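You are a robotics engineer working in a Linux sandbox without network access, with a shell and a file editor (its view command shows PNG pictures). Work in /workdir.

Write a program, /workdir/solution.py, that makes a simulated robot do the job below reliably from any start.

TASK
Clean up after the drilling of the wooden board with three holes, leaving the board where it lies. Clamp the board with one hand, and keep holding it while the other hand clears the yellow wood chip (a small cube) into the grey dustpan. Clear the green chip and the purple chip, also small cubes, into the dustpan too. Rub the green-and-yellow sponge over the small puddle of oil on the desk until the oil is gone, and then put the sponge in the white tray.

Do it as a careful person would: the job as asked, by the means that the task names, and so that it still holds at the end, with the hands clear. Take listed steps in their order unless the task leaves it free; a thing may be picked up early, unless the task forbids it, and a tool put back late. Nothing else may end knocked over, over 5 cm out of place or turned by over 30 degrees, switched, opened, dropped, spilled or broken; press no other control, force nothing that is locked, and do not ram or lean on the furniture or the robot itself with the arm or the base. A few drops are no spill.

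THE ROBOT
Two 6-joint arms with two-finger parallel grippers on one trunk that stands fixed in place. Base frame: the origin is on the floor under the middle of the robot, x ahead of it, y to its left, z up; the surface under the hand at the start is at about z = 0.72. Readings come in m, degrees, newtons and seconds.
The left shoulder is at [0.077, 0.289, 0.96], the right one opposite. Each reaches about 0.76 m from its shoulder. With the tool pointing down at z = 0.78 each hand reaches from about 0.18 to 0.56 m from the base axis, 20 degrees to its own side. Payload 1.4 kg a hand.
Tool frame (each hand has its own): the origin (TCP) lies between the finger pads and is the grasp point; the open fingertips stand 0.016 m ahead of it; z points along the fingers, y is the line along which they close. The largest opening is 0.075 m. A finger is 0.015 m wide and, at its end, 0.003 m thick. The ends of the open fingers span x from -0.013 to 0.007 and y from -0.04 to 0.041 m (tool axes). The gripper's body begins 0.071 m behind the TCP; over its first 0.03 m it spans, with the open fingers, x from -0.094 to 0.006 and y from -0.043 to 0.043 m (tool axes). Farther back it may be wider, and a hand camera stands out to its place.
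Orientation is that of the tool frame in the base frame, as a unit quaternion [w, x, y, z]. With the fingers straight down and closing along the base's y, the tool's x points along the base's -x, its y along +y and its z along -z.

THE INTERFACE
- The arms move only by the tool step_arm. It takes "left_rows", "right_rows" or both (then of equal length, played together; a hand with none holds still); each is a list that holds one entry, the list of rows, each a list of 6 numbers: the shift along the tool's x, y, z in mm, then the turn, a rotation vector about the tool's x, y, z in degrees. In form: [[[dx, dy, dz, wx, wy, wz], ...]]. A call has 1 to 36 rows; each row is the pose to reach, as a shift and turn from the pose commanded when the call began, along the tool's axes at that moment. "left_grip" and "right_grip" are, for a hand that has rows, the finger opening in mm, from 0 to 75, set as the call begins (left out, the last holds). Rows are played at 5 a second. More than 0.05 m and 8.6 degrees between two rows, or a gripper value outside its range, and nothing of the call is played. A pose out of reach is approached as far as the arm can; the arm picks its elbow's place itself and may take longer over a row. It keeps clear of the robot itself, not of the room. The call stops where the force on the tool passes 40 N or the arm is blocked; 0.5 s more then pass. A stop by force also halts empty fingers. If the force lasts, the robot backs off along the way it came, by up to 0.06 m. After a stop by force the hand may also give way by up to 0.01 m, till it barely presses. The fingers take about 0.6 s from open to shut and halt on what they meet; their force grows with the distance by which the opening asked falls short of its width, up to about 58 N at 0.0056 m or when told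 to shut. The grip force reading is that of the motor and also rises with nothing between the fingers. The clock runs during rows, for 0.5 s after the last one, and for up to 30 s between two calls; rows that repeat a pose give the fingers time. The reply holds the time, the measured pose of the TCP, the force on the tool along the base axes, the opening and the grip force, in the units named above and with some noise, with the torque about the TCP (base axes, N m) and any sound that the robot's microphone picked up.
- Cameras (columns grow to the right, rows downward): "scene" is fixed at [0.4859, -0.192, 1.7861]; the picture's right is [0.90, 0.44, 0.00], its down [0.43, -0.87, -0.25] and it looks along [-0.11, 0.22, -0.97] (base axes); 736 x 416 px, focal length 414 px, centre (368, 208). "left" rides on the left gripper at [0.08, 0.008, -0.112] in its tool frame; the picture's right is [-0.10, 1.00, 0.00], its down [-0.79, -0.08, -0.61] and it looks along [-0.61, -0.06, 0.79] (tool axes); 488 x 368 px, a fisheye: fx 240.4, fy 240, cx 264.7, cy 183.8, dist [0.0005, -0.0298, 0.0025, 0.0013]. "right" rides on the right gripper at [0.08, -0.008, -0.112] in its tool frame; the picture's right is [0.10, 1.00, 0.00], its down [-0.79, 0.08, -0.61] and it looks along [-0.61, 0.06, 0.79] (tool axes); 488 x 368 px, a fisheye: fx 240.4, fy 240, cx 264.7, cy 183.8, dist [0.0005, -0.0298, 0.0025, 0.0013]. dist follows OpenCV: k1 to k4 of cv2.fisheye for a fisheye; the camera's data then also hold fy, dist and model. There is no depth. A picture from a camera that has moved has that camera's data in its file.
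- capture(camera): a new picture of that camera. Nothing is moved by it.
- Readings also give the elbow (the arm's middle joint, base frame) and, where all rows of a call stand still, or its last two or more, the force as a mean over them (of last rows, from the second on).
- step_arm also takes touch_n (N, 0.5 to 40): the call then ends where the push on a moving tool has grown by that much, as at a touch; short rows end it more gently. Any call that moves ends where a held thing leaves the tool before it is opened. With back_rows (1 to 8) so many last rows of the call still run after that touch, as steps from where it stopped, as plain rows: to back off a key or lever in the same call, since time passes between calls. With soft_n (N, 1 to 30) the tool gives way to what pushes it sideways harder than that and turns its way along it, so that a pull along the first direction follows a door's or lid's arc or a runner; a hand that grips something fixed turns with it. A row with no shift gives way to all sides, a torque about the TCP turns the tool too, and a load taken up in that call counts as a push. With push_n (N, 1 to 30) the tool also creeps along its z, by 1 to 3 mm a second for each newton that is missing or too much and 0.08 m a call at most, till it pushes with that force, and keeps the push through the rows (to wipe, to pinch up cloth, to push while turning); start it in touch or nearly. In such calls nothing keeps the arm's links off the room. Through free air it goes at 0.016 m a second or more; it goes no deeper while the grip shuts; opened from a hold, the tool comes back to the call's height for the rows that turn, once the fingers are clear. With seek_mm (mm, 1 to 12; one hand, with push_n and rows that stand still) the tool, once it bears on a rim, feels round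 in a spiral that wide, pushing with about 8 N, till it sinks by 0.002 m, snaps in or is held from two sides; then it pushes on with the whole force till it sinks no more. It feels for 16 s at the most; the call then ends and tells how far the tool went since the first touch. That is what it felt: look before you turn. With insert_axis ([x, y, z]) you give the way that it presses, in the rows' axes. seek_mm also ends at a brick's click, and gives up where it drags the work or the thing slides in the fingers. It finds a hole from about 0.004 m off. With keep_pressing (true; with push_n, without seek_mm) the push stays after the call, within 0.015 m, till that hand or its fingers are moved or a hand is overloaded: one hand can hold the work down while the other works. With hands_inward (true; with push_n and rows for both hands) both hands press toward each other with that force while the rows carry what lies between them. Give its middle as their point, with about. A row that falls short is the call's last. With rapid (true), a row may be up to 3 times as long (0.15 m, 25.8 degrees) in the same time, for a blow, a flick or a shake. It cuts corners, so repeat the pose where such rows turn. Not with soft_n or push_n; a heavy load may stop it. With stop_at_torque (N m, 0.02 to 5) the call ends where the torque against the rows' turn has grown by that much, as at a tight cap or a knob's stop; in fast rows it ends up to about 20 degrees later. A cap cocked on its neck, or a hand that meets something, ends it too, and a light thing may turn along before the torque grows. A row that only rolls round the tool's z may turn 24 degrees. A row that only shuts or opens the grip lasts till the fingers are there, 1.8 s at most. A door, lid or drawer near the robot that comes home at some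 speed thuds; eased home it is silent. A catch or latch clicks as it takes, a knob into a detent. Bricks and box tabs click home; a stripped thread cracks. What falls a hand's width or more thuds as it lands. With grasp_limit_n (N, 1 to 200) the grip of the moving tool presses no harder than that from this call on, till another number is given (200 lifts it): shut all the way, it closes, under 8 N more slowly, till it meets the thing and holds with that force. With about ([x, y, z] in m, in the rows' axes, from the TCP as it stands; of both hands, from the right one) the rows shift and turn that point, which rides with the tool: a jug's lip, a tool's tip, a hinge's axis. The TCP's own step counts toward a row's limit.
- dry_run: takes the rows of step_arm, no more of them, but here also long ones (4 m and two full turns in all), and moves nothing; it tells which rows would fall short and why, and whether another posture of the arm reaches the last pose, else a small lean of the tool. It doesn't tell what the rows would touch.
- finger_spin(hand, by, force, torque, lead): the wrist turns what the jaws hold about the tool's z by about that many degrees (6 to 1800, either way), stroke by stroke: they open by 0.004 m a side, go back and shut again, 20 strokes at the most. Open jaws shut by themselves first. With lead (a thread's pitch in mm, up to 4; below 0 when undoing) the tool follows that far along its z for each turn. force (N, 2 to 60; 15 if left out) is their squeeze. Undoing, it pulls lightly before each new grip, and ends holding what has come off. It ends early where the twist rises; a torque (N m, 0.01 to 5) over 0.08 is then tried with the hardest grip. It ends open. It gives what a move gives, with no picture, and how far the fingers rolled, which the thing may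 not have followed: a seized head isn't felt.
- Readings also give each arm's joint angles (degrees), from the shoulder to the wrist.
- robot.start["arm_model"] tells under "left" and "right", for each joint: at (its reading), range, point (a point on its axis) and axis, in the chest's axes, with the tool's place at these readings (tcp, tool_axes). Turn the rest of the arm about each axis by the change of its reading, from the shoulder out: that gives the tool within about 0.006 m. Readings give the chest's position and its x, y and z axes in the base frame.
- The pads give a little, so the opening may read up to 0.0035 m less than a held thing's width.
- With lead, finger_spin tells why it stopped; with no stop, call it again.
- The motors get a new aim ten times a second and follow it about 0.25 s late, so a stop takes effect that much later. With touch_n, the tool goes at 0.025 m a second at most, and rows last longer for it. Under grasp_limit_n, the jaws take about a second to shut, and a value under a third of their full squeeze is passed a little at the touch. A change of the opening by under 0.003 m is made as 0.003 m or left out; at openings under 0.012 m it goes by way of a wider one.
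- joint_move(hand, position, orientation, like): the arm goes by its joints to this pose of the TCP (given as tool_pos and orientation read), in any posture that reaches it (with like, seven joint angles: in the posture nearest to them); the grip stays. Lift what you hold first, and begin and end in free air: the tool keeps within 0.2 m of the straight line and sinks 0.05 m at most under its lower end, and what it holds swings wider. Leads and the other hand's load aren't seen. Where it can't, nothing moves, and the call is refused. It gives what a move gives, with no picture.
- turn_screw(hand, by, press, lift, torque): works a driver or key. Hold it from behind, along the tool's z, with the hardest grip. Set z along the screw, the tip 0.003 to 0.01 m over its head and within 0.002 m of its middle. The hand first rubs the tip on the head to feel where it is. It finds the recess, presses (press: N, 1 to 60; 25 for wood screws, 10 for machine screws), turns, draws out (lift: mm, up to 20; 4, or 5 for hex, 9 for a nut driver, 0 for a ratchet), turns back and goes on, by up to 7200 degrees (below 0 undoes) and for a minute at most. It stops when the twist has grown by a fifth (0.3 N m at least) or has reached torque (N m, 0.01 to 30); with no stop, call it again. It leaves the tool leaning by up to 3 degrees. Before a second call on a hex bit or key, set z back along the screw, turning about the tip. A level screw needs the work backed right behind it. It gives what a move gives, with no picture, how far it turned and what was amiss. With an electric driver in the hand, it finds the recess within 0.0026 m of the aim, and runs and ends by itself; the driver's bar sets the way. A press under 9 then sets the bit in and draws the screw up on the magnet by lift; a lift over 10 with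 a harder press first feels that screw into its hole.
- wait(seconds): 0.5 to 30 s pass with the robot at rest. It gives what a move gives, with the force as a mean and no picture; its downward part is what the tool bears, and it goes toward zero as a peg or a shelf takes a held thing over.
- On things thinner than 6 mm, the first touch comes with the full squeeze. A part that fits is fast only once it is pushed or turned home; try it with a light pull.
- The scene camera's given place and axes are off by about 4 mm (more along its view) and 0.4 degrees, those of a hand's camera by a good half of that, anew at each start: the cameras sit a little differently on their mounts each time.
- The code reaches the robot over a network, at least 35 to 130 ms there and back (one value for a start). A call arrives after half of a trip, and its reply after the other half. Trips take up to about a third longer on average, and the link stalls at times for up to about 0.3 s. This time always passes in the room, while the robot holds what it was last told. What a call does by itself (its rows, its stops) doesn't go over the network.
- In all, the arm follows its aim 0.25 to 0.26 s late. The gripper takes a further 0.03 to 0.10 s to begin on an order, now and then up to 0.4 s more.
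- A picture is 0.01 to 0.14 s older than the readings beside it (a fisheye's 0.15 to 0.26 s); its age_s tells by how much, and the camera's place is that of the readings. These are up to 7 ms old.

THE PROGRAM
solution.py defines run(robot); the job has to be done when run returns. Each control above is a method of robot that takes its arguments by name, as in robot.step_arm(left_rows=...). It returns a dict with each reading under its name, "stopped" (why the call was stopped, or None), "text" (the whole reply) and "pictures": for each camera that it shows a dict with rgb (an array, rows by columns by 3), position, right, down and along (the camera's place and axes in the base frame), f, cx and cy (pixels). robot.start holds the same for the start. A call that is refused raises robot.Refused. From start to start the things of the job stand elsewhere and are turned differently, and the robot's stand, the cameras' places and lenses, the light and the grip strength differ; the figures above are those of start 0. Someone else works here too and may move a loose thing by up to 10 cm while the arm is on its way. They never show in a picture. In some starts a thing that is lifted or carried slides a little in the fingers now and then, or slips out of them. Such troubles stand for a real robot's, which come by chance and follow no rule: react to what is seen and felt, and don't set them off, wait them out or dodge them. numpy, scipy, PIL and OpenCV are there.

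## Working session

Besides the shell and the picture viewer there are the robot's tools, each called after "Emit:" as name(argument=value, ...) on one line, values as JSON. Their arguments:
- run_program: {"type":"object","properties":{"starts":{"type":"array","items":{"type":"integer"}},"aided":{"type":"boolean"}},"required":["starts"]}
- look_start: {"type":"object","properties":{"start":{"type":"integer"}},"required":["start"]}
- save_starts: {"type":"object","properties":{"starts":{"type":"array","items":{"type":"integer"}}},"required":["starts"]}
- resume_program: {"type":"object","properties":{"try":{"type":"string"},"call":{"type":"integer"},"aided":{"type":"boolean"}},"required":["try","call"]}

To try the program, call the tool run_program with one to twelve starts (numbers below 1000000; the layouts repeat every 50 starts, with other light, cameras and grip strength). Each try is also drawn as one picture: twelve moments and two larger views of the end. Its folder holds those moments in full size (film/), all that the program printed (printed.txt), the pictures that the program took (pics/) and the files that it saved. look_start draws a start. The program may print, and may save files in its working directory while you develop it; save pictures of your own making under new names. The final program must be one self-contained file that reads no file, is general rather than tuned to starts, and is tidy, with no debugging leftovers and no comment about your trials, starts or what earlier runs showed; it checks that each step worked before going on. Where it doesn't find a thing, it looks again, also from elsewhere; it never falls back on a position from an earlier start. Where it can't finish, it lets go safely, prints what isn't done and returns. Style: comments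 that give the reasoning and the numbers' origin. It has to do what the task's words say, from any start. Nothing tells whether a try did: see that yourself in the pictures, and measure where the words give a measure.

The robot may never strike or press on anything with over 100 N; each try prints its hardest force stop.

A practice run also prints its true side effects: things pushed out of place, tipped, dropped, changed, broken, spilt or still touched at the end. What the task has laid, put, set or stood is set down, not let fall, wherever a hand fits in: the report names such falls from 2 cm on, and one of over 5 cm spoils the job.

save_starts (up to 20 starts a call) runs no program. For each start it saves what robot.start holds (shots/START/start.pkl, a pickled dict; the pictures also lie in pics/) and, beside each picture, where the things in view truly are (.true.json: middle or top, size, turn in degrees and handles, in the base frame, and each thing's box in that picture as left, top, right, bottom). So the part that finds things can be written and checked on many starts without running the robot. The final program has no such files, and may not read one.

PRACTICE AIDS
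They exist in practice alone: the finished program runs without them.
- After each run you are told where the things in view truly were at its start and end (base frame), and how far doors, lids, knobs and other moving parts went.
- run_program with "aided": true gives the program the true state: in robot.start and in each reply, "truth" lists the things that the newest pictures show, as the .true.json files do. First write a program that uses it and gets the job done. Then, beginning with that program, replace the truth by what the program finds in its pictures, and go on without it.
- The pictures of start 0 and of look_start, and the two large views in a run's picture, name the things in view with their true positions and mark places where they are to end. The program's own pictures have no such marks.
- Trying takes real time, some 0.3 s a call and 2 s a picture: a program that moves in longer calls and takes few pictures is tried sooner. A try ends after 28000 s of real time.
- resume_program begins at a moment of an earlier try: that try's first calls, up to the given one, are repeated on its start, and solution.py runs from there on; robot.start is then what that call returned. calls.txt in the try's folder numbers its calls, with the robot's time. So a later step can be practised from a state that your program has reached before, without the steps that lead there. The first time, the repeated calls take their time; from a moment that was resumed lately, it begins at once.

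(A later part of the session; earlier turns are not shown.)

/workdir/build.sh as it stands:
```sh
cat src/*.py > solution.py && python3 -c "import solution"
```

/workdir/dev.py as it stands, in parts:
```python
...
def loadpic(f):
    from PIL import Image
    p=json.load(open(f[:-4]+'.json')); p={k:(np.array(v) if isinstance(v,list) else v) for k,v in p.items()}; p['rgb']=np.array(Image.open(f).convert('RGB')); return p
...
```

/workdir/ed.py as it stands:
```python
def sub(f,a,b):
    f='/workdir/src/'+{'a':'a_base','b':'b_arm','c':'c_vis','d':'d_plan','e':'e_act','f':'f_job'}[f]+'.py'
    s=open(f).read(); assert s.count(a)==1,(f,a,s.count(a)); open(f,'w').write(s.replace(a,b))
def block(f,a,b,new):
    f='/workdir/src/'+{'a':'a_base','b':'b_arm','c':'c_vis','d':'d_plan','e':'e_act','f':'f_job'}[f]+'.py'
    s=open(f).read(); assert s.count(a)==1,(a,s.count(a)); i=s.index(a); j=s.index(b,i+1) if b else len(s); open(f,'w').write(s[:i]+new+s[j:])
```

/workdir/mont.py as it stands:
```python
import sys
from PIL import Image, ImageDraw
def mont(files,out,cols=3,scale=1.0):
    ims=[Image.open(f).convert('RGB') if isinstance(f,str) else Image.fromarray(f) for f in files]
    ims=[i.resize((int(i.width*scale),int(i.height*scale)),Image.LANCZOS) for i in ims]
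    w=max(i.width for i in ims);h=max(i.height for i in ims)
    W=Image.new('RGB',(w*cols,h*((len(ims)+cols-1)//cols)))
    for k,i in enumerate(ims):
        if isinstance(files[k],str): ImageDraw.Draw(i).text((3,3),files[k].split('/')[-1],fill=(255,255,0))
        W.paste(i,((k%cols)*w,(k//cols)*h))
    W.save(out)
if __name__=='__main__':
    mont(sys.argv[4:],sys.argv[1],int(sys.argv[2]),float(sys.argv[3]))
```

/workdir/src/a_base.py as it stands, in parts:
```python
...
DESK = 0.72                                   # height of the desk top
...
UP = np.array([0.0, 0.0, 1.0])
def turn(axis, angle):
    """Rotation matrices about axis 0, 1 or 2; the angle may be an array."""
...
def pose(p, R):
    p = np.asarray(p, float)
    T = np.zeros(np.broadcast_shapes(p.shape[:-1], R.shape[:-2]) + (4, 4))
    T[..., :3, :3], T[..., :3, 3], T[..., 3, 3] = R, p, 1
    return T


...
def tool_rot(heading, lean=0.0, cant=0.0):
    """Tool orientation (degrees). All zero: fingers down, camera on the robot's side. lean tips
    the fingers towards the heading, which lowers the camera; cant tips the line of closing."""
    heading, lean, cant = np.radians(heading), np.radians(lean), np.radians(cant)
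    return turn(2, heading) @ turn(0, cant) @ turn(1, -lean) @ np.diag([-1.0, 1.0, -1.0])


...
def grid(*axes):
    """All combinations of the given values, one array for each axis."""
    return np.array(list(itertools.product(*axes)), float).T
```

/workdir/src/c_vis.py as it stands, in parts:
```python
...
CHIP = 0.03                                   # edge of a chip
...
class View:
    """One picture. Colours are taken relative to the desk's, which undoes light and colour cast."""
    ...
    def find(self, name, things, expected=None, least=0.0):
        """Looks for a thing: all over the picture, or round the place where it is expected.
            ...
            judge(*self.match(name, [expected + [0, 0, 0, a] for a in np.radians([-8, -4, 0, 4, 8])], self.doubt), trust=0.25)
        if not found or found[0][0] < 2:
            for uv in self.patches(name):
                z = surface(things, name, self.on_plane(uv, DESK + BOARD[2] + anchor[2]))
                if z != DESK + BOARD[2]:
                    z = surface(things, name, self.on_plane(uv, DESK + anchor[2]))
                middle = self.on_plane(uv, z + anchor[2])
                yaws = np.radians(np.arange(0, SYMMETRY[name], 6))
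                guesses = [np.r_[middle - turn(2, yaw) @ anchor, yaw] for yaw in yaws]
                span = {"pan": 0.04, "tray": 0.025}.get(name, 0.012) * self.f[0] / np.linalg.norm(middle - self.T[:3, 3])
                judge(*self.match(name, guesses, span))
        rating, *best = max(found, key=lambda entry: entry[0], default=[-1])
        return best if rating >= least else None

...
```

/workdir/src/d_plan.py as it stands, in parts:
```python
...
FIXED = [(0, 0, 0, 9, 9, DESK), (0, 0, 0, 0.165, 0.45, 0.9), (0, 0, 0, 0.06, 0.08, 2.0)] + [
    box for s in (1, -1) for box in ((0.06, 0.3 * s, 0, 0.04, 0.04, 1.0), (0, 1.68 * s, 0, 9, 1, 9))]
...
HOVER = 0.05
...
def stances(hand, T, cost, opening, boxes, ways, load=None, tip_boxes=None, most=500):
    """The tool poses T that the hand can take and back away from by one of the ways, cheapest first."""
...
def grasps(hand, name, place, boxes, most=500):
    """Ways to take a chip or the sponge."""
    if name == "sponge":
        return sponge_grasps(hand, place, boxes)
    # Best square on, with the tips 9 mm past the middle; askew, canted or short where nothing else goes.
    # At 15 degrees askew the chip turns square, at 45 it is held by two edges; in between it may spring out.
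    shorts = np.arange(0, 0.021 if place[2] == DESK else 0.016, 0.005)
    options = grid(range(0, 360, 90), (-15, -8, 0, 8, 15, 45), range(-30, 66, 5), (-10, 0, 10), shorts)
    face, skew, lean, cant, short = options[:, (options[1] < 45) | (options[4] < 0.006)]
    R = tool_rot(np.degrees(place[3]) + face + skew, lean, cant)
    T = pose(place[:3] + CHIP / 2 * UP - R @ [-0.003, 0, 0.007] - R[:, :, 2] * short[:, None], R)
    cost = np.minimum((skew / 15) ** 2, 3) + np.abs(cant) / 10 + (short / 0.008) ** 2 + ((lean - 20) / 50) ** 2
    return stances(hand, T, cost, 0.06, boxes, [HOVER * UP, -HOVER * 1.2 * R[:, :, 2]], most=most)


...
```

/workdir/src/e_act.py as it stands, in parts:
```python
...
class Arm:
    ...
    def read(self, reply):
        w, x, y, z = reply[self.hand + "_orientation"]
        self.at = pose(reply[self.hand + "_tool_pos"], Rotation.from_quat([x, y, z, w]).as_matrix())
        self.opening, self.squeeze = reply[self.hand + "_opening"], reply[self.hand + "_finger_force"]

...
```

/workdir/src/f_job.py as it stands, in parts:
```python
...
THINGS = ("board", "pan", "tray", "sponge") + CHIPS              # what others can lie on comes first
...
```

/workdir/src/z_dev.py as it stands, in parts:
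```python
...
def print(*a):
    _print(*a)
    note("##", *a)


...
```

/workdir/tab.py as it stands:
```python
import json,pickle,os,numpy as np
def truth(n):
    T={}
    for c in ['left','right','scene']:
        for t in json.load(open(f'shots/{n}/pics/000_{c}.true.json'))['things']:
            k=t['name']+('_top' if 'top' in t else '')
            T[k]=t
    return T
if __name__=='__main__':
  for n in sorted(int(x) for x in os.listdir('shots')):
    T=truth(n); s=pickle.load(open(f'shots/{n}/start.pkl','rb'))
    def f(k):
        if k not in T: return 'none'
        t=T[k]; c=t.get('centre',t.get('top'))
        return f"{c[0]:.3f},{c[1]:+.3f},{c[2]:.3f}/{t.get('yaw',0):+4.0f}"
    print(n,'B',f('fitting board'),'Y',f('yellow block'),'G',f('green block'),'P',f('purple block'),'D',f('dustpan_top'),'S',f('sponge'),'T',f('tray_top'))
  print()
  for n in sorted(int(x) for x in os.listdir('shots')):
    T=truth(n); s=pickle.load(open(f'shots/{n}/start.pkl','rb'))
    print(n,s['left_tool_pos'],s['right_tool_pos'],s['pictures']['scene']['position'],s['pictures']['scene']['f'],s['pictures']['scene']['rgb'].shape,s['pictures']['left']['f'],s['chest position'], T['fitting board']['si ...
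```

```bash
cd /workdir && grep -v "^  \[" runs/027_start227/log.txt | cut -c1-230 | sed -n 12,34p; echo; grep -n -A22 "^draw" runs/027_start213/log.txt | cut -c1-200 | head -40; grep -B3 -A6 "NONE" runs/027_start224/log.txt | cut -c1-200; python - <<'E'
exec(open('tab.py').read().split('if __name__')[0])
import numpy as np
r=[]
for n in range(50):
    p=np.array(truth(n)['purple block']['centre'][:2]); r.append((min(np.linalg.norm(p-[.077,.289]),np.linalg.norm(p-[.077,-.289])),n,p))
for x in sorted(r,reverse=True)[:14]: print('%.3f'%x[0],x[1],x[2])
E
```

```text
sight pan [ 0.  -1.4  0. ] -1.1 dz 8.5 tilt [-0.3 -2.4] share 0.69
sight yellow [ 1.6 -2.1  0. ] -1.7 dz 11.0 tilt [ 0.  -0.5] share 1.00
survey boa(0.619 -0.054 0.720 269) pan(0.523 0.273 0.720 7) tra(0.457 -0.217 0.720 70) spo(0.618 -0.145 0.720 0) gre(0.436 0.055 0.720 48) pur(0.748 0.079 0.720 49) yel(0.520 0.275 0.725 -30) unseen {'board', 'yellow', 'sponge', '
plan left green 0.6 0.1s pick 0.4 [0.43  0.06  0.745] h-42 l20 c0 partner 0.0 [ 0.271 -0.469  0.986] h-20 l1 c-0 gap 412
sight green [-2.4  2.6  0. ] -1.5 dz 8.1 tilt [0.3 0.1] share 1.00
sight green [ 3.1 -0.2  0. ] -0.2 dz -0.1 tilt [-0.  -0.6] share 1.00
arrived green
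put left green
sight pan [-8.4  8.   0. ] -1.9 dz 5.4 tilt [ 0.7 -2.5] share 0.81
sight green [-5.9  9.1  0. ] -3.9 dz 7.2 tilt [-0.3 -1.7] share 0.63
survey boa(0.612 -0.048 0.720 269) pan(0.517 0.279 0.720 7) tra(0.450 -0.211 0.720 70) spo(0.611 -0.139 0.720 1) pur(0.742 0.085 0.720 49) yel(0.514 0.281 0.725 -30) gre(0.509 0.347 0.725 88) unseen {'yellow'} oil [ 0.40326219 -0.
plan left purple 9.5 0.1s pick 8.6 [0.726 0.097 0.745] h-41 l55 c10 partner 0.0 [ 0.27  -0.469  0.985] h-20 l0 c-0 gap 499
plan right purple inf 0.0s None None
sight purple [  9.5 -14.2   0. ] 0.2 dz 9.0 tilt [-0.8 -1.4] share 1.00
## Setback: as the left hand sees the purple, it can't get there this way
survey boa(0.620 -0.059 0.720 269) pan(0.524 0.268 0.720 7) tra(0.458 -0.222 0.720 70) spo(0.619 -0.150 0.720 1) pur(0.749 0.074 0.720 49) yel(0.521 0.270 0.725 -30) gre(0.516 0.336 0.725 88) unseen {'yellow'} oil [ 0.41084613 -0.
plan left purple inf 0.0s None None
plan right purple inf 0.0s None None
## Setback: no hand has a way to take the purple to the pan
survey boa(0.620 -0.059 0.720 269) pan(0.524 0.268 0.720 7) tra(0.458 -0.222 0.720 70) spo(0.619 -0.150 0.720 1) pur(0.749 0.074 0.720 49) yel(0.521 0.270 0.725 -30) gre(0.516 0.336 0.725 88) unseen {'yellow'} oil [ 0.41084613 -0.
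plan left purple inf 0.0s None None
plan right purple inf 0.0s None None
## Setback: no hand has a way to take the purple to the pan

put left purple
  [75] 135.1 l n29 at [0.526 0.179 0.82 ] e [-1.5  0.6 -3.9] 0.4 F [ 1. -1.  1.] o 29.5 g 25.9  
  [76] capture left
sight pan NONE 0.4196679524012974
## Setback: the left hand doesn't see the pan
  [78] capture scene
survey boa(0.566 -0.044 0.720 213) tra(0.451 -0.292 0.720 159) spo(0.630 -0.299 0.720 151) yel(0.539 0.260 0.725 34) gre(0.537 0.322 0.725 -45) pan(0.538 0.260 0.720 -1) unseen {'purple'} oil [ 0.3526
put left purple
  [80] 145.4 l n35 at [0.536 0.207 0.825] e [3.  0.6 1.8] 0.4 F [1. 0. 3.] o 29.5 g 25.8  
  [81] capture left
0.696 27 [0.741 0.079]
0.696 13 [ 0.718 -0.019]
0.692 43 [0.722 0.039]
0.672 39 [ 0.687 -0.008]
0.657 24 [0.676 0.02 ]
0.653 33 [0.714 0.146]
0.638 20 [0.652 0.013]
0.638 25 [ 0.664 -0.04 ]
0.637 30 [ 0.687 -0.106]
0.637 12 [ 0.659 -0.031]
0.636 36 [ 0.647 -0.006]
0.630 22 [0.681 0.11 ]
0.629 38 [0.644 0.016]
0.622 0 [0.643 0.032]
```

View /workdir/runs/027_start227/film.png

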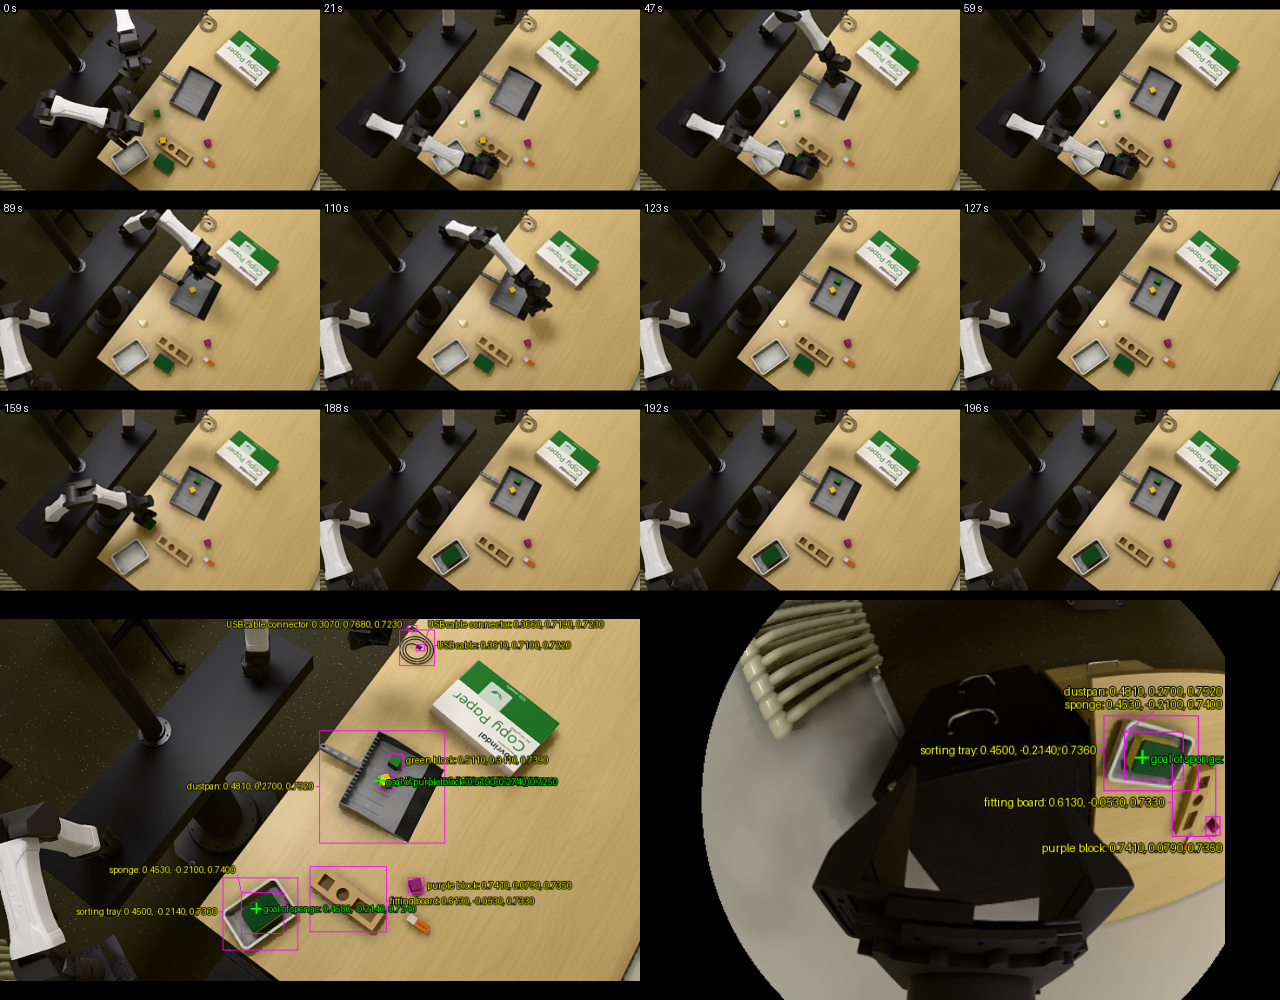

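```bash
cd /workdir && export OMP_NUM_THREADS=1 OPENBLAS_NUM_THREADS=1 && grep -h "plan.*purple\|sight purple\|^draw\|Setb" runs/027_start2{13,43,44,39,24}/log.txt | cut -c1-110; cat > t49.py <<'E'
for f in ('a_base','b_arm','c_vis','d_plan','e_act','f_job'): exec(open(f'src/{f}.py').read())
exec(open('dev.py').read())
def G(hand,place,cants,opening,ups=(0,)):
    face, skew, lean, cant, short,up = grid(range(0, 360, 90), (-15, -8, 0, 8, 15), np.arange(45, 71, 2.5), cants, (.01,.015,.02),ups)
    R = tool_rot(np.degrees(place[3]) + face + skew, lean, cant)
    T = pose(place[:3] + (CHIP / 2+up[:,None]) * UP - R @ [-0.003, 0, 0.007] - R[:, :, 2] * short[:, None], R)
    cost = np.minimum((skew / 15) ** 2, 3) + np.abs(cant) / 10 + (short / 0.008) ** 2 + ((lean - 20) / 50) ** 2
    return stances(hand, T, cost, opening, FIXED, [HOVER * UP])
for cants,op,ups in (((-10,0,10),.06,(0,)),((-10,0,10),.06,(0,.003)),((-20,20),.055,(0,)),((-20,20),.055,(0,.003)),((-30,30),.055,(0,.003))):
    out=[]
    for yaw in (-45,-30,-15,0,15,30):
        best=0
        for d in np.arange(.68,.74,.003):
            a=np.radians(-18);p=np.array([.079+d*np.cos(a),.294+d*np.sin(a),DESK,a+np.radians(yaw)])
            if G('left',p,cants,op,ups): best=d
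        out.append(best)
    print(cants,op,ups,np.array(out))
E
python t49.py
```

```text
plan left purple inf 0.0s None None
plan right purple 13.0 1.9s pick 11.3 [ 0.711 -0.029  0.745] h+31 l55 c-10 partner 0.0 [0.27  0.472 0.981] h+2
sight purple [-4.4  8.6  0. ] -0.3 dz -6.0 tilt [-0.8  1.6] share 1.00
sight purple [-1.1 -1.8  0. ] 0.1 dz -1.2 tilt [-0.5  0.7] share 1.00
sight purple [ 2.  -7.4  0. ] 0.2 dz 4.9 tilt [-0.7  1. ] share 1.00
plan left purple 0.6 0.2s pick 0.4 [ 0.331 -0.197  0.744] h-62 l30 c0 partner 0.0 [ 0.27 -0.47  0.98] h-20 l-0
sight purple [ -5.1 -13.2   0. ] 0.3 dz -3.8 tilt [-0.4  0.9] share 1.00
sight purple [-1.6 -0.6  0. ] 0.0 dz -1.5 tilt [-0.3  0.2] share 1.00
sight purple [-5.3  1.1  0. ] -0.1 dz 4.4 tilt [-0.1  0.4] share 0.80
plan left purple 8.8 0.1s pick 7.9 [0.703 0.042 0.745] h-11 l55 c0 partner 0.0 [ 0.272 -0.47   0.981] h-20 l0 
plan right purple inf 0.0s None None
sight purple [ 3.8 -0.4  0. ] -0.8 dz 2.7 tilt [-0.5 -0.5] share 1.00
sight purple [1.4 2.1 0. ] 0.7 dz -1.2 tilt [-0.1  0.6] share 1.00
sight purple [5.4 0.6 0. ] -1.8 dz 4.4 tilt [-0.1 -0. ] share 0.93
plan left purple 4.5 0.2s pick 4.3 [0.636 0.126 0.748] h-2 l30 c0 partner 0.0 [ 0.268 -0.47   0.981] h-20 l1 c
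plan right purple inf 0.0s None None
sight purple [ 8.4 -8.1  0. ] -1.6 dz -3.2 tilt [ 0.7 -0.1] share 1.00
sight purple [0.3 3.  0. ] -0.1 dz -0.5 tilt [0.6 0. ] share 1.00
sight purple [ 3.2 -0.5  0. ] -0.8 dz -0.1 tilt [-0.4  0.4] share 0.97
plan left purple 6.6 0.1s pick 5.9 [ 0.674 -0.     0.744] h-24 l50 c0 partner 0.0 [ 0.27  -0.468  0.979] h-20 
plan right purple 8.1 1.9s pick 6.6 [ 0.679 -0.013  0.74 ] h+36 l50 c0 partner 0.0 [0.272 0.469 0.979] h+20 l-
sight purple [ 9.8 -2.2  0. ] 4.3 dz 10.1 tilt [-0.7 -1.4] share 0.99
## Setback: as the left hand sees the purple, it can't get there this way
plan left purple 8.9 0.1s pick 7.2 [ 0.682 -0.001  0.742] h-26 l55 c0 partner 0.0 [ 0.27  -0.468  0.979] h-20 
plan right purple 10.4 2.1s pick 8.9 [ 0.686 -0.013  0.74 ] h+34 l50 c-10 partner 0.0 [0.272 0.472 0.976] h+20
sight purple [0.5 0.6 0. ] 4.9 dz 9.7 tilt [-0.4 -1.3] share 1.00
sight purple [1.  0.1 0. ] 0.5 dz 2.9 tilt [-0.3 -0.6] share 0.98
sight purple [-10.2   6.5   0. ] -2.8 dz 10.0 tilt [-0.4 -1.3] share 0.87
plan left purple 7.1 0.1s pick 6.5 [0.669 0.024 0.743] h-64 l50 c10 partner 0.0 [ 0.268 -0.467  0.981] h-20 l0
plan right purple 10.2 2.6s pick 8.8 [0.662 0.001 0.748] h+42 l45 c-10 partner 0.0 [0.273 0.47  0.983] h+20 l-
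sight purple [5.1 3.  0. ] -2.6 dz 9.5 tilt [-0.8 -1. ] share 1.00
sight purple [1.  0.3 0. ] 0.2 dz -1.3 tilt [0.2 0.1] share 1.00
## Setback: the left hand doesn't see the pan
sight purple [-6.3 -2.   0. ] -1.2 dz 7.2 tilt [-0.6 -0.9] share 0.93
(-10, 0, 10) 0.06 (0,) [0.704 0.716 0.716 0.716 0.713 0.707]
(-10, 0, 10) 0.06 (0, 0.003) [0.704 0.716 0.716 0.716 0.716 0.716]
(-20, 20) 0.055 (0,) [0.716 0.722 0.722 0.722 0.716 0.716]
(-20, 20) 0.055 (0, 0.003) [0.716 0.722 0.722 0.722 0.716 0.716]
(-30, 30) 0.055 (0, 0.003) [0.731 0.731 0.731 0.728 0.725 0.725]
```

```bash
cd /workdir && grep -n -B1 -A22 "plan left purple 8.8" runs/027_start243/log.txt | cut -c1-300; grep -c draw_near solution.py
```

```text
72-survey boa(0.573 -0.136 0.720 147) pan(0.634 0.248 0.720 347) tra(0.377 -0.299 0.720 149) spo(0.605 -0.327 0.720 -2) pur(0.722 0.038 0.720 87) yel(0.639 0.245 0.725 31) gre(0.618 0.184 0.725 -12) unseen set() oil [ 0.39941134 -0.07832976] clutter 3
73:plan left purple 8.8 0.1s pick 7.9 [0.703 0.042 0.745] h-11 l55 c0 partner 0.0 [ 0.272 -0.47   0.981] h-20 l0 c0 gap 454
74-plan right purple inf 0.0s None None
75-  [58] 109.2 l n33 at [0.702 0.04  0.797] e [-0.9 -2.7  1.8] 0.6 F [ 2. -1.  2.] o 60.5 g 0.1  
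76-  [59] capture left
77-sight purple [ 3.8 -0.4  0. ] -0.8 dz 2.7 tilt [-0.5 -0.5] share 1.00
78-  [60] 110.3 l n1 at [0.706 0.042 0.79 ] e [-0.7  0.4 -2.8] 0.5 F [-10.   4.   2.] o 60.5 g 0.2  
79-  [61] 111.5 l n2 at [0.707 0.042 0.767] e [ 0.3  0.4 -0.6] 0.2 F [ 1. -1.  1.] o 60.5 g 0.0  
80-  [62] capture left
81-sight purple [1.4 2.1 0. ] 0.7 dz -1.2 tilt [-0.1  0.6] share 1.00
82-  [63] 112.7 l n2 at [0.707 0.044 0.745] e [-1.2 -0.5  1.1] 0.7 F [-4.  2.  2.] o 60.5 g 0.0  
83-arrived purple
84-  [65] 116.0 l n1 at [0.708 0.044 0.744]  F [ 1. -0.  1.] o 29.5 g 28.0 ['grasp_limit_n'] 
85-  [66] 117.7 l n5 at [0.708 0.044 0.794] e [0.3 0.1 0.6] 0.3 F [ 8. -4. -2.] o 29.5 g 28.3  
86-put left purple
87-  [67] 121.6 l n15 at [0.635 0.317 0.831] e [0.7 1.4 0.5] 0.4 F [ 8. -0. -1.] o 29.5 g 27.9  
88-  [68] capture left
89-sight pan [-0.1  0.8  0. ] -2.4 dz -0.6 tilt [-0.8 -1.2] share 0.74
90-  [69] 122.7 l n1 at [0.636 0.316 0.83 ] e [-1.3 -1.2 -0.8] 0.3 F [-9. -1.  1.] o 29.5 g 28.2  
91-  [70] 124.6 l n6 at [0.637 0.317 0.771] e [-0.   0.7  1.7] 0.1 F [ 2. -1.  2.] o 29.5 g 28.4  
92-  [71] 127.0 l n9 at [0.639 0.318 0.757]  F [-2. -0.  3.] o 29.5 g 28.3 ['push_n'] 
93-  [73] 129.4 l n1 at [0.64  0.317 0.758]  F [-0.  1.  0.] o 50.4 g 0.2 ['grasp_limit_n'] 
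94-  [74] 131.6 l n7 at [0.635 0.317 0.823] e [-1.9  0.  -7.8] 0.5 F [ 0. -1. -2.] o 50.4 g 0.0  
95-  [75] capture left
3
```

```bash
cd /workdir && export OMP_NUM_THREADS=1 OPENBLAS_NUM_THREADS=1 && cat > t48.py <<'E'
for f in ('a_base','b_arm','c_vis','d_plan','e_act','f_job'): exec(open(f'src/{f}.py').read())
exec(open('dev.py').read())
v=View(loadpic('runs/025_start162/pics/020_scene.png'),bias=np.array([.00223,.00975,0]))
th={}
for k in THINGS: th[k]=v.find(k,th)[0]
print({k:repr(float(p[2])) for k,p in th.items()})
th['yellow'][2]+=1e-12
print(v.find('board',th)[0],v.covered)
E
python t48.py; sed -i 's/^for cants,op,ups in .*/for cants,op,ups in (((-20,20),.06,(.002,)),((-30,30),.06,(.003,)),((-30,30),.06,(.005,)),((-25,25),.06,(.004,)),((-25,25),.055,(.002,))):/; s/np.arange(45, 71, 2.5)/np.arange(45, 71, 5)/' t49.py; python t49.py
```

```text
{'board': '0.72', 'pan': '0.72', 'tray': '0.72', 'sponge': '0.72', 'yellow': '0.7460000000000001', 'green': '0.7199999999999999', 'purple': '0.7199999999999999'}
[ 0.558 -0.036  0.72   0.84 ] False
(-20, 20) 0.06 (0.002,) [0.713 0.716 0.716 0.716 0.716 0.716]
(-30, 30) 0.06 (0.003,) [0.725 0.725 0.725 0.722 0.725 0.725]
(-30, 30) 0.06 (0.005,) [0.734 0.734 0.734 0.731 0.725 0.725]
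(-25, 25) 0.06 (0.004,) [0.719 0.722 0.722 0.719 0.722 0.722]
(-25, 25) 0.055 (0.002,) [0.719 0.722 0.722 0.719 0.722 0.722]
```

```bash
cd /workdir && export OMP_NUM_THREADS=1 OPENBLAS_NUM_THREADS=1 && cat > e1.py <<'E'
from ed import *
sub('c','''                guesses = [np.r_[middle - turn(2, yaw) @ anchor, yaw] for yaw in yaws]
''','''                guesses = [np.r_[(middle - turn(2, yaw) @ anchor)[:2], z, yaw] for yaw in yaws]
''')
block('d','''    shorts = np.arange(0, 0.021''','''    return stances(hand, T, cost, 0.06''','''    faces, skews = range(0, 360, 90), (-15, -8, 0, 8, 15)
    options = [grid(faces, skews, range(-30, 66, 5), (-10, 0, 10), (0, 0.005, 0.01, 0.015)),
               grid(faces, [45], range(-30, 66, 5), (-10, 0, 10), (0, 0.005))]
    if place[2] == DESK:                      # enough to slide it; a wide cant lifts the camera, so the hand can lie flatter
        options.append(grid(faces, skews, range(45, 66, 5), range(-30, 31, 10), [0.02]))
    face, skew, lean, cant, short = np.hstack(options)
    R = tool_rot(np.degrees(place[3]) + face + skew, lean, cant)
    height = CHIP / 2 + np.maximum(np.abs(cant) - 10, 0) / 5000                # the lower finger has to clear the desk
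    T = pose(place[:3] + height[:, None] * UP - R @ [-0.003, 0, 0.007] - R[:, :, 2] * short[:, None], R)
    cost = np.minimum((skew / 15) ** 2, 3) + (cant / 10) ** 2 + (short / 0.008) ** 2 + ((lean - 20) / 50) ** 2
''')
E
python e1.py && grep -n "== DESK\|!= DESK" src/[a-f]*.py | cut -c1-150; python mock.py 13 27 43 44 39 24 36 33 && sh build.sh
```

```text
src/c_vis.py:298:        self.covered = "yellow" not in things or things["yellow"][2] == DESK + BOARD[2]
src/c_vis.py:318:                if z != DESK + BOARD[2]:
src/d_plan.py:203:    if place[2] == DESK:                      # enough to slide it; a wide cant lifts the camera, so the hand can lie flatter
src/d_plan.py:215:    if place[2] != DESK or apply(inv(stance.T), place[:3] + CHIP / 2 * UP)[2] < 0.016:
src/f_job.py:363:        if height == DESK:                    # nothing to steer by, and the height is the less sure
src/f_job.py:366:        elif height == DESK + TRAY_FLOOR:
src/f_job.py:379:        arm.grip(arm.spread if height == DESK else stance.opening)
src/f_job.py:381:        if height == DESK:
13 l:yel 1.6 gap52 | l:gre 0.6 | l:pur 14.4 h-50 l57 c20 s8 | r:pur 8.8 h+32 l55 c-10 s8 | DRAW 60 | l:pur 6.6 h-50 l50 c10 s10 | r:pur 1.5 | r:spo 3.9 h+93 l30 s11 | ok  6s
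27 l:yel 13.0 h-46 l45 s86 gap52 | l:yel 2.4 gap46 | PRESS | l:gre 0.6 | l:pur 9.7 h-41 l55 c10 s8 | r:pur inf | DRAW 60 | l:pur 3.1 h-33 l50 s23 | r:spo 1.4 | ok  3s
43 l:yel 2.5 gap62 | l:gre 0.8 | l:pur 8.8 h-11 l55 s7 | r:pur 22.0 h-3 l59 c30 s6 | DRAW 60 | l:pur 2.1 | r:spo 1.2 | ok  5s
44 l:yel inf | l:yel 3.4 h-55 l40 s84 gap35 | PRESS | l:gre 0.6 | l:pur 5.4 h-12 l30 s9 | r:pur 18.4 h+71 l57 c-20 s3 | DRAW 60 | l:pur 0.9 | r:spo 1.2 | ok  7s
39 l:yel inf | l:yel 3.3 h-42 l45 s91 gap37 | PRESS | l:gre 0.6 | l:pur 7.7 h-19 l50 c-10 s6 | r:pur 9.2 h+41 l50 c-10 s13 | r:spo 1.2 | ok  7s
24 l:yel 1.2 gap62 | l:gre 0.6 | l:pur 6.0 h-65 l50 c10 s8 | r:pur 12.0 h+41 l45 c-10 s6 | r:spo 1.3 | ok  4s
36 l:yel 4.6 h-46 l45 s192 gap67 | l:gre 0.7 | l:pur 7.0 h-19 l45 c-10 s27 | r:pur 10.5 h+11 l40 c10 s16 | r:spo 1.6 | ok  3s
33 l:yel 5.3 h-63 l45 s112 gap64 | l:gre 0.8 | l:pur 3.5 h+10 l50 s17 | r:spo 1.3 | ok  2s
```

Emit:
run_program(starts=[227,263,293,289])

```text
start 227: the program ran to its end; ended at 268 s after 152 calls; force stops 0; side effects: none; picture: runs/028_start227/film.png
truly, at the start (base frame, m): fitting board middle [0.613, -0.053, 0.733], turned -91.0 degrees; yellow block middle [0.543, -0.052, 0.761], turned -46.0 degrees; dustpan top [0.518, 0.274, 0.725], turned 7.0 degrees; green block middle [0.43, 0.057, 0.735], turned -43.0 degrees; purple block middle [0.741, 0.079, 0.735], turned -41.0 degrees; sponge middle [0.612, -0.142, 0.736]; tray top [0.45, -0.214, 0.724], turned 70.0 degrees; sorting tray middle [0.45, -0.214, 0.736], turned 70.0 degrees; dustpan middle [0.481, 0.27, 0.752], turned 7.0 degrees
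truly, at the end (base frame, m): fitting board middle [0.613, -0.053, 0.733], turned -91.0 degrees; yellow block middle [0.519, 0.279, 0.739], turned -30.0 degrees; dustpan top [0.52, 0.275, 0.725], turned 7.0 degrees; green block middle [0.529, 0.218, 0.739], turned -76.0 degrees; purple block middle [0.511, 0.344, 0.739], turned -74.0 degrees; sponge middle [0.454, -0.209, 0.74]; tray top [0.45, -0.214, 0.724], turned 70.0 degrees; USB cable middle [0.361, 0.71, 0.722]; USB cable connector middle [0.366, 0.719, 0.723], turned 0.0 degrees; USB cable connector middle [0.307, 0.768, 0.723], turned 180.0 degrees; sorting tray middle [0.45, -0.214, 0.736], turned 70.0 degrees; dustpan middle [0.482, 0.27, 0.752], turned 7.0 degrees
Setback: as the left hand sees the purple, it can't get there this way
The job is done.

start 263: the program ran to its end; ended at 254 s after 140 calls; force stops 0; side effects: none; picture: runs/028_start263/film.png
truly, at the start (base frame, m): fitting board middle [0.522, 0.0, 0.733], turned 114.0 degrees; yellow block middle [0.586, 0.029, 0.761], turned 159.0 degrees; dustpan top [0.445, 0.226, 0.725], turned 3.0 degrees; green block middle [0.316, -0.046, 0.735], turned 68.0 degrees; purple block middle [0.718, -0.019, 0.735], turned 40.0 degrees; sponge middle [0.582, -0.203, 0.736]; tray top [0.391, -0.331, 0.724], turned -159.0 degrees; sorting tray middle [0.391, -0.331, 0.736], turned -159.0 degrees; dustpan middle [0.407, 0.224, 0.752], turned 3.0 degrees
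truly, at the end (base frame, m): fitting board middle [0.523, 0.0, 0.733], turned 114.0 degrees; yellow block middle [0.452, 0.227, 0.739], turned 166.0 degrees; dustpan top [0.445, 0.226, 0.725], turned 3.0 degrees; green block middle [0.439, 0.292, 0.739], turned -105.0 degrees; purple block middle [0.452, 0.158, 0.739], turned 76.0 degrees; sponge middle [0.397, -0.326, 0.74]; tray top [0.391, -0.331, 0.724], turned -159.0 degrees; USB cable middle [0.311, 0.61, 0.722]; USB cable connector middle [0.316, 0.62, 0.723], turned 0.0 degrees; sorting tray middle [0.391, -0.331, 0.736], turned -159.0 degrees; USB cable connector middle [0.257, 0.668, 0.723], turned 180.0 degrees; dustpan middle [0.407, 0.224, 0.752], turned 3.0 degrees; ream of paper middle [0.62, 0.52, 0.746], turned 170.0 degrees
truly, parts that move: top black filing cabinet drawer slides from 0 (shut) to 415 (open) mm: 0 at the start, 0 to 0 on the way, 0 at the end
The job is done.

start 293: the program ran to its end; ended at 231 s after 131 calls; force stops 0; side effects: none; picture: runs/028_start293/film.png
truly, at the start (base frame, m): fitting board middle [0.572, -0.134, 0.733], turned 147.0 degrees; yellow block middle [0.61, -0.075, 0.761], turned -168.0 degrees; dustpan top [0.635, 0.248, 0.725], turned -13.0 degrees; green block middle [0.368, 0.096, 0.735], turned 32.0 degrees; purple block middle [0.722, 0.039, 0.735], turned 87.0 degrees; sponge middle [0.603, -0.326, 0.736]; tray top [0.376, -0.296, 0.724], turned -31.0 degrees; sorting tray middle [0.376, -0.296, 0.736], turned -31.0 degrees; dustpan middle [0.598, 0.257, 0.752], turned -13.0 degrees
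truly, at the end (base frame, m): fitting board middle [0.573, -0.135, 0.733], turned 147.0 degrees; yellow block middle [0.635, 0.252, 0.739], turned -134.0 degrees; dustpan top [0.635, 0.248, 0.725], turned -13.0 degrees; green block middle [0.621, 0.179, 0.739], turned 76.0 degrees; purple block middle [0.628, 0.32, 0.739], turned 75.0 degrees; sponge middle [0.376, -0.297, 0.74]; tray top [0.376, -0.296, 0.724], turned -31.0 degrees; sorting tray middle [0.376, -0.296, 0.736], turned -31.0 degrees; USB cable middle [0.361, 0.66, 0.722]
The job is done.

start 289: the program ran to its end; ended at 199 s after 111 calls; force stops 0; side effects: none; picture: runs/028_start289/film.png
truly, at the start (base frame, m): fitting board middle [0.488, -0.038, 0.733], turned 3.0 degrees; yellow block middle [0.492, -0.108, 0.761], turned 48.0 degrees; dustpan top [0.491, 0.238, 0.725], turned -13.0 degrees; green block middle [0.387, 0.002, 0.735], turned -85.0 degrees; purple block middle [0.687, -0.008, 0.735], turned 176.0 degrees; sponge middle [0.525, -0.271, 0.736]; tray top [0.342, -0.312, 0.724], turned -167.0 degrees; sorting tray middle [0.342, -0.312, 0.736], turned -167.0 degrees; USB cable middle [0.311, 0.66, 0.722]; USB cable connector middle [0.316, 0.67, 0.723], turned 0.0 degrees; USB cable connector middle [0.257, 0.718, 0.723], turned 180.0 degrees; ream of paper middle [0.62, 0.57, 0.746], turned 170.0 degrees; dustpan middle [0.454, 0.247, 0.752], turned -13.0 degrees
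truly, at the end (base frame, m): fitting board middle [0.488, -0.038, 0.733], turned 3.0 degrees; yellow block middle [0.499, 0.235, 0.739], turned 121.0 degrees; dustpan top [0.492, 0.238, 0.725], turned -13.0 degrees; green block middle [0.514, 0.303, 0.739], turned -2.0 degrees; purple block middle [0.478, 0.174, 0.739], turned 91.0 degrees; sponge middle [0.352, -0.316, 0.74]; tray top [0.342, -0.312, 0.724], turned -167.0 degrees; sorting tray middle [0.342, -0.312, 0.736], turned -167.0 degrees; USB cable middle [0.311, 0.66, 0.722]; USB cable connector middle [0.316, 0.67, 0.723], turned 0.0 degrees; USB cable connector middle [0.257, 0.718, 0.723], turned 180.0 degrees; dustpan middle [0.455, 0.247, 0.752], turned -13.0 degrees; ream of paper middle [0.62, 0.57, 0.746], turned 170.0 degrees
truly, parts that move: top black filing cabinet drawer slides from 0 (shut) to 415 (open) mm: 0 at the start, 0 to 0 on the way, 0 at the end
The job is done.
```

```bash
cd /workdir && grep -h "plan.*purple\|sight purple\|^draw\|Setb" runs/028_start*/log.txt | cut -c1-110; grep -A16 "^draw" runs/028_start227/log.txt | cut -c1-260; cat mont.py; ls runs/028_start227/film | head -20
```

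```text
plan left purple 12.1 0.1s pick 11.2 [0.728 0.096 0.748] h-41 l55 c10 partner 0.0 [ 0.268 -0.47   0.982] h-20 
plan right purple inf 0.0s None None
draw purple [-0.032  0.051  0.003]
sight purple [  4.6 -10.8   0. ] -0.1 dz 9.0 tilt [-0.8 -1.4] share 0.98
## Setback: as the left hand sees the purple, it can't get there this way
plan left purple 14.1 0.1s pick 12.4 [0.73  0.086 0.749] h-41 l57 c20 partner 0.0 [ 0.268 -0.47   0.982] h-20 
plan right purple inf 0.0s None None
draw purple [-0.032  0.051  0.003]
sight purple [ 0.6 -1.2  0. ] 0.1 dz 9.2 tilt [-0.9 -1.9] share 1.00
sight purple [ 0.6 -0.3  0. ] -0.1 dz -0.6 tilt [-0.4 -0.2] share 1.00
plan left purple 4.4 0.2s pick 3.8 [0.711 0.132 0.744] h-33 l50 c0 partner 0.0 [ 0.268 -0.47   0.982] h-20 l1 
plan right purple inf 0.0s None None
draw purple [-0.014  0.02   0.003]
sight purple [0.3 0.3 0. ] -1.2 dz 9.4 tilt [-0.5 -1.6] share 1.00
sight purple [0.6 1.8 0. ] 0.6 dz -1.0 tilt [-0.6 -0.8] share 1.00
plan left purple 3.8 0.1s pick 3.2 [0.704 0.15  0.74 ] h-38 l50 c0 partner 0.0 [ 0.268 -0.47   0.982] h-20 l1 
sight purple [-0.4 -4.5  0. ] -1.2 dz 10.8 tilt [-0.2 -1.3] share 1.00
sight purple [0.4 0.2 0. ] 0.5 dz -1.9 tilt [-0.2  0. ] share 1.00
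sight purple [ -9.4 -10.3   0. ] 5.1 dz 8.9 tilt [-0.8  0.2] share 0.91
plan left purple 13.9 0.1s pick 13.0 [ 0.695 -0.001  0.749] h-58 l57 c20 partner 0.0 [ 0.27  -0.47   0.981] h-
plan right purple 7.8 1.8s pick 6.9 [ 0.699 -0.027  0.742] h+40 l55 c-10 partner 0.0 [0.27  0.469 0.981] h+20 
draw purple [-0.06  -0.004  0.003]
sight purple [3.4 4.8 0. ] -0.7 dz -8.6 tilt [-0.7  1.7] share 1.00
sight purple [-0.1 -0.9  0. ] 0.2 dz -0.5 tilt [-0.5  0.4] share 1.00
plan left purple 5.2 0.1s pick 4.8 [ 0.648 -0.013  0.741] h-33 l45 c0 partner 0.0 [ 0.273 -0.471  0.983] h-20 
plan right purple 1.7 1.7s pick 1.1 [ 0.648 -0.025  0.741] h+34 l45 c0 partner 0.0 [0.27  0.469 0.981] h+20 l-
sight purple [1.  2.5 0. ] -0.3 dz -5.3 tilt [-0.1  1. ] share 1.00
sight purple [-0.5  0.3  0. ] 0.1 dz -2.3 tilt [-0.6  0.4] share 1.00
sight purple [3.  4.7 0. ] 0.7 dz -9.9 tilt [-0.6  1.1] share 0.95
plan left purple 7.6 0.1s pick 6.7 [ 0.673 -0.002  0.742] h-20 l55 c0 partner 0.0 [ 0.268 -0.468  0.986] h-20 
plan right purple 8.0 1.7s pick 7.3 [ 0.679 -0.014  0.74 ] h+40 l50 c-10 partner 0.0 [0.271 0.471 0.979] h+19 
sight purple [ 3.8 -0.4  0. ] -1.0 dz 8.8 tilt [-0.  -1.1] share 0.99
sight purple [2.6 0.3 0. ] 1.0 dz -1.1 tilt [-0.4 -0.2] share 0.99
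sight purple [ -4.4 -10.2   0. ] 2.4 dz 4.0 tilt [-0.3  0. ] share 0.99
plan left purple 8.8 0.1s pick 7.9 [0.701 0.039 0.745] h-11 l55 c0 partner 0.0 [ 0.27  -0.466  0.982] h-20 l0 
plan right purple 21.2 2.4s pick 19.2 [0.697 0.03  0.75 ] h-3 l59 c30 partner 0.0 [0.273 0.469 0.981] h+20 l0 
draw purple [-0.057 -0.019  0.003]
sight purple [5.2 1.4 0. ] -1.7 dz 5.1 tilt [-0.5 -0.5] share 1.00
sight purple [0.9 1.9 0. ] 0.9 dz -0.5 tilt [-0.3  0.5] share 1.00
plan left purple 2.1 0.1s pick 1.1 [0.655 0.026 0.74 ] h-8 l50 c0 partner 0.0 [ 0.27  -0.466  0.982] h-20 l0 c
sight purple [-0.1 -1.3  0. ] -2.6 dz 4.6 tilt [-0.7 -0.9] share 1.00
sight purple [-0.2  0.9  0. ] -0.1 dz -0.8 tilt [ 0. -0.] share 1.00
sight purple [-6.2  0.9  0. ] -1.9 dz 4.9 tilt [0. 0.] share 0.88
draw purple [-0.032  0.051  0.003]
  [62] 110.8 l n30 at [0.724 0.095 0.792] e [-3.4 -1.2 -6. ] 0.8 F [-6.  1.  1.] o 60.4 g 0.0  
  [63] capture left
sight purple [  4.6 -10.8   0. ] -0.1 dz 9.0 tilt [-0.8 -1.4] share 0.98
## Setback: as the left hand sees the purple, it can't get there this way
  [66] 119.2 l n30 at [0.27  0.469 0.979] e [ 0.3 -0.9 -0.9] 0.6 F [5. 2. 2.] o 60.4 g 0.1  
  [67] capture scene
survey boa(0.622 -0.060 0.720 269) pan(0.527 0.268 0.720 7) tra(0.459 -0.223 0.720 70) spo(0.620 -0.151 0.720 1) pur(0.751 0.074 0.720 49) yel(0.523 0.269 0.725 -30) gre(0.537 0.212 0.725 -75) unseen {'yellow'} oil [ 0.41255352 -0.03876115] clutter 2
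plan left purple 14.1 0.1s pick 12.4 [0.73  0.086 0.749] h-41 l57 c20 partner 0.0 [ 0.268 -0.47   0.982] h-20 l1 c0 gap 486
plan right purple inf 0.0s None None
draw purple [-0.032  0.051  0.003]
  [69] 127.1 l n31 at [0.724 0.084 0.792] e [-6.4 -1.7 -6.9] 1.3 F [-5.  2.  1.] o 60.4 g 0.0  
  [70] capture left
sight purple [ 0.6 -1.2  0. ] 0.1 dz 9.2 tilt [-0.9 -1.9] share 1.00
  [71] 128.1 l n1 at [0.733 0.085 0.793] e [2.6 0.2 3.1] 1.0 F [ 7. -2. -1.] o 60.4 g 0.1  
  [72] 129.0 l n1 at [0.732 0.085 0.791] e [0.8 0.  1.2] 0.4 F [-3.  1.  2.] o 60.4 g 0.1  
  [73] 130.4 l n3 at [0.73  0.084 0.766] e [-1.  -0.7  0.5] 0.4 F [-4.  2.  1.] o 60.4 g 0.0  
  [74] capture left
sight purple [ 0.6 -0.3  0. ] -0.1 dz -0.6 tilt [-0.4 -0.2] share 1.00
  [75] 131.8 l n3 at [0.732 0.085 0.742] e [1.2 0.2 1. ] 0.2 F [-1. -0.  2.] o 60.4 g 0.0  
arrived purple
  [76] 134.7 l n1 at [0.736 0.084 0.745]  F [ 9. -3. -2.] o 31.2 g 14.7 ['grasp_limit_n'] 
  [77] 137.7 l n11 at [0.701 0.136 0.746] e [-2.9  1.1 -1.9] 1.2 F [ 7. -2. -3.] o 30.0 g 16.4  
  [78] 139.0 l n1 at [0.701 0.135 0.745]  F [ 1. -0. -1.] o 60.0 g 0.0 ['grasp_limit_n'] 
  [79] 140.8 l n5 at [0.702 0.137 0.797] e [0.7 1.4 1.6] 0.4 F [ 4. -0. -1.] o 60.0 g 0.1  
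  [81] 147.5 l n27 at [0.271 0.47  0.981] e [1.  0.1 1. ] 0.3 F [2. 1. 0.] o 60.0 g 0.0  
  [82] capture scene
--
draw purple [-0.014  0.02   0.003]
  [84] 154.7 l n28 at [0.71  0.132 0.795] e [-0.8  0.3  1.2] 0.2 F [-4.  2.  3.] o 60.0 g 0.0  
  [85] capture left
sight purple [0.3 0.3 0. ] -1.2 dz 9.4 tilt [-0.5 -1.6] share 1.00
  [86] 155.7 l n1 at [0.711 0.133 0.778] e [-0.2  0.7 -6. ] 0.3 F [ 7. -2. -0.] o 60.0 g 0.1  
  [87] 156.7 l n1 at [0.709 0.133 0.782] e [-2.5  0.3 -2.6] 0.8 F [ 6. -1. -1.] o 60.0 g 0.2  
  [88] 157.8 l n2 at [0.713 0.133 0.762] e [1.5 0.2 2.6] 0.6 F [-5.  1.  4.] o 60.0 g 0.2  
  [89] capture left
sight purple [0.6 1.8 0. ] 0.6 dz -1.0 tilt [-0.6 -0.8] share 1.00
  [90] 159.2 l n3 at [0.713 0.134 0.738] e [ 1.1 -0.3  2.5] 0.3 F [-3.  0.  3.] o 60.0 g 0.1  
arrived purple
  [91] 162.2 l n1 at [0.714 0.133 0.734]  F [12. -2.  0.] o 29.6 g 16.5 ['grasp_limit_n'] 
  [92] 163.9 l n5 at [0.699 0.154 0.737] e [-0.9  1.4  0.2] 0.7 F [ 9. -3. -3.] o 29.6 g 16.6  
  [93] 165.7 l n1 at [0.697 0.153 0.736]  F [-1.  0. -1.] o 59.7 g 0.1 ['grasp_limit_n'] 
  [94] 167.4 l n5 at [0.7   0.156 0.79 ] e [1.4 1.  2.4] 0.6 F [-0. -1. -2.] o 59.7 g 0.1  
  [96] 173.9 l n26 at [0.27  0.47  0.981] e [-0.2  0.1  0.7] 0.5 F [4. 2. 2.] o 59.7 g 0.0  
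  [97] capture scene
import sys
from PIL import Image, ImageDraw
def mont(files,out,cols=3,scale=1.0):
    ims=[Image.open(f).convert('RGB') if isinstance(f,str) else Image.fromarray(f) for f in files]
    ims=[i.resize((int(i.width*scale),int(i.height*scale)),Image.LANCZOS) for i in ims]
    w=max(i.width for i in ims);h=max(i.height for i in ims)
    W=Image.new('RGB',(w*cols,h*((len(ims)+cols-1)//cols)))
    for k,i in enumerate(ims):
        if isinstance(files[k],str): ImageDraw.Draw(i).text((3,3),files[k].split('/')[-1],fill=(255,255,0))
        W.paste(i,((k%cols)*w,(k//cols)*h))
    W.save(out)
if __name__=='__main__':
    mont(sys.argv[4:],sys.argv[1],int(sys.argv[2]),float(sys.argv[3]))
00_0s.png
01_16s.png
02_43s.png
03_60s.png
04_81s.png
05_103s.png
06_119s.png
07_146s.png
08_174s.png
09_208s.png
10_244s.png
11_268s.png
```

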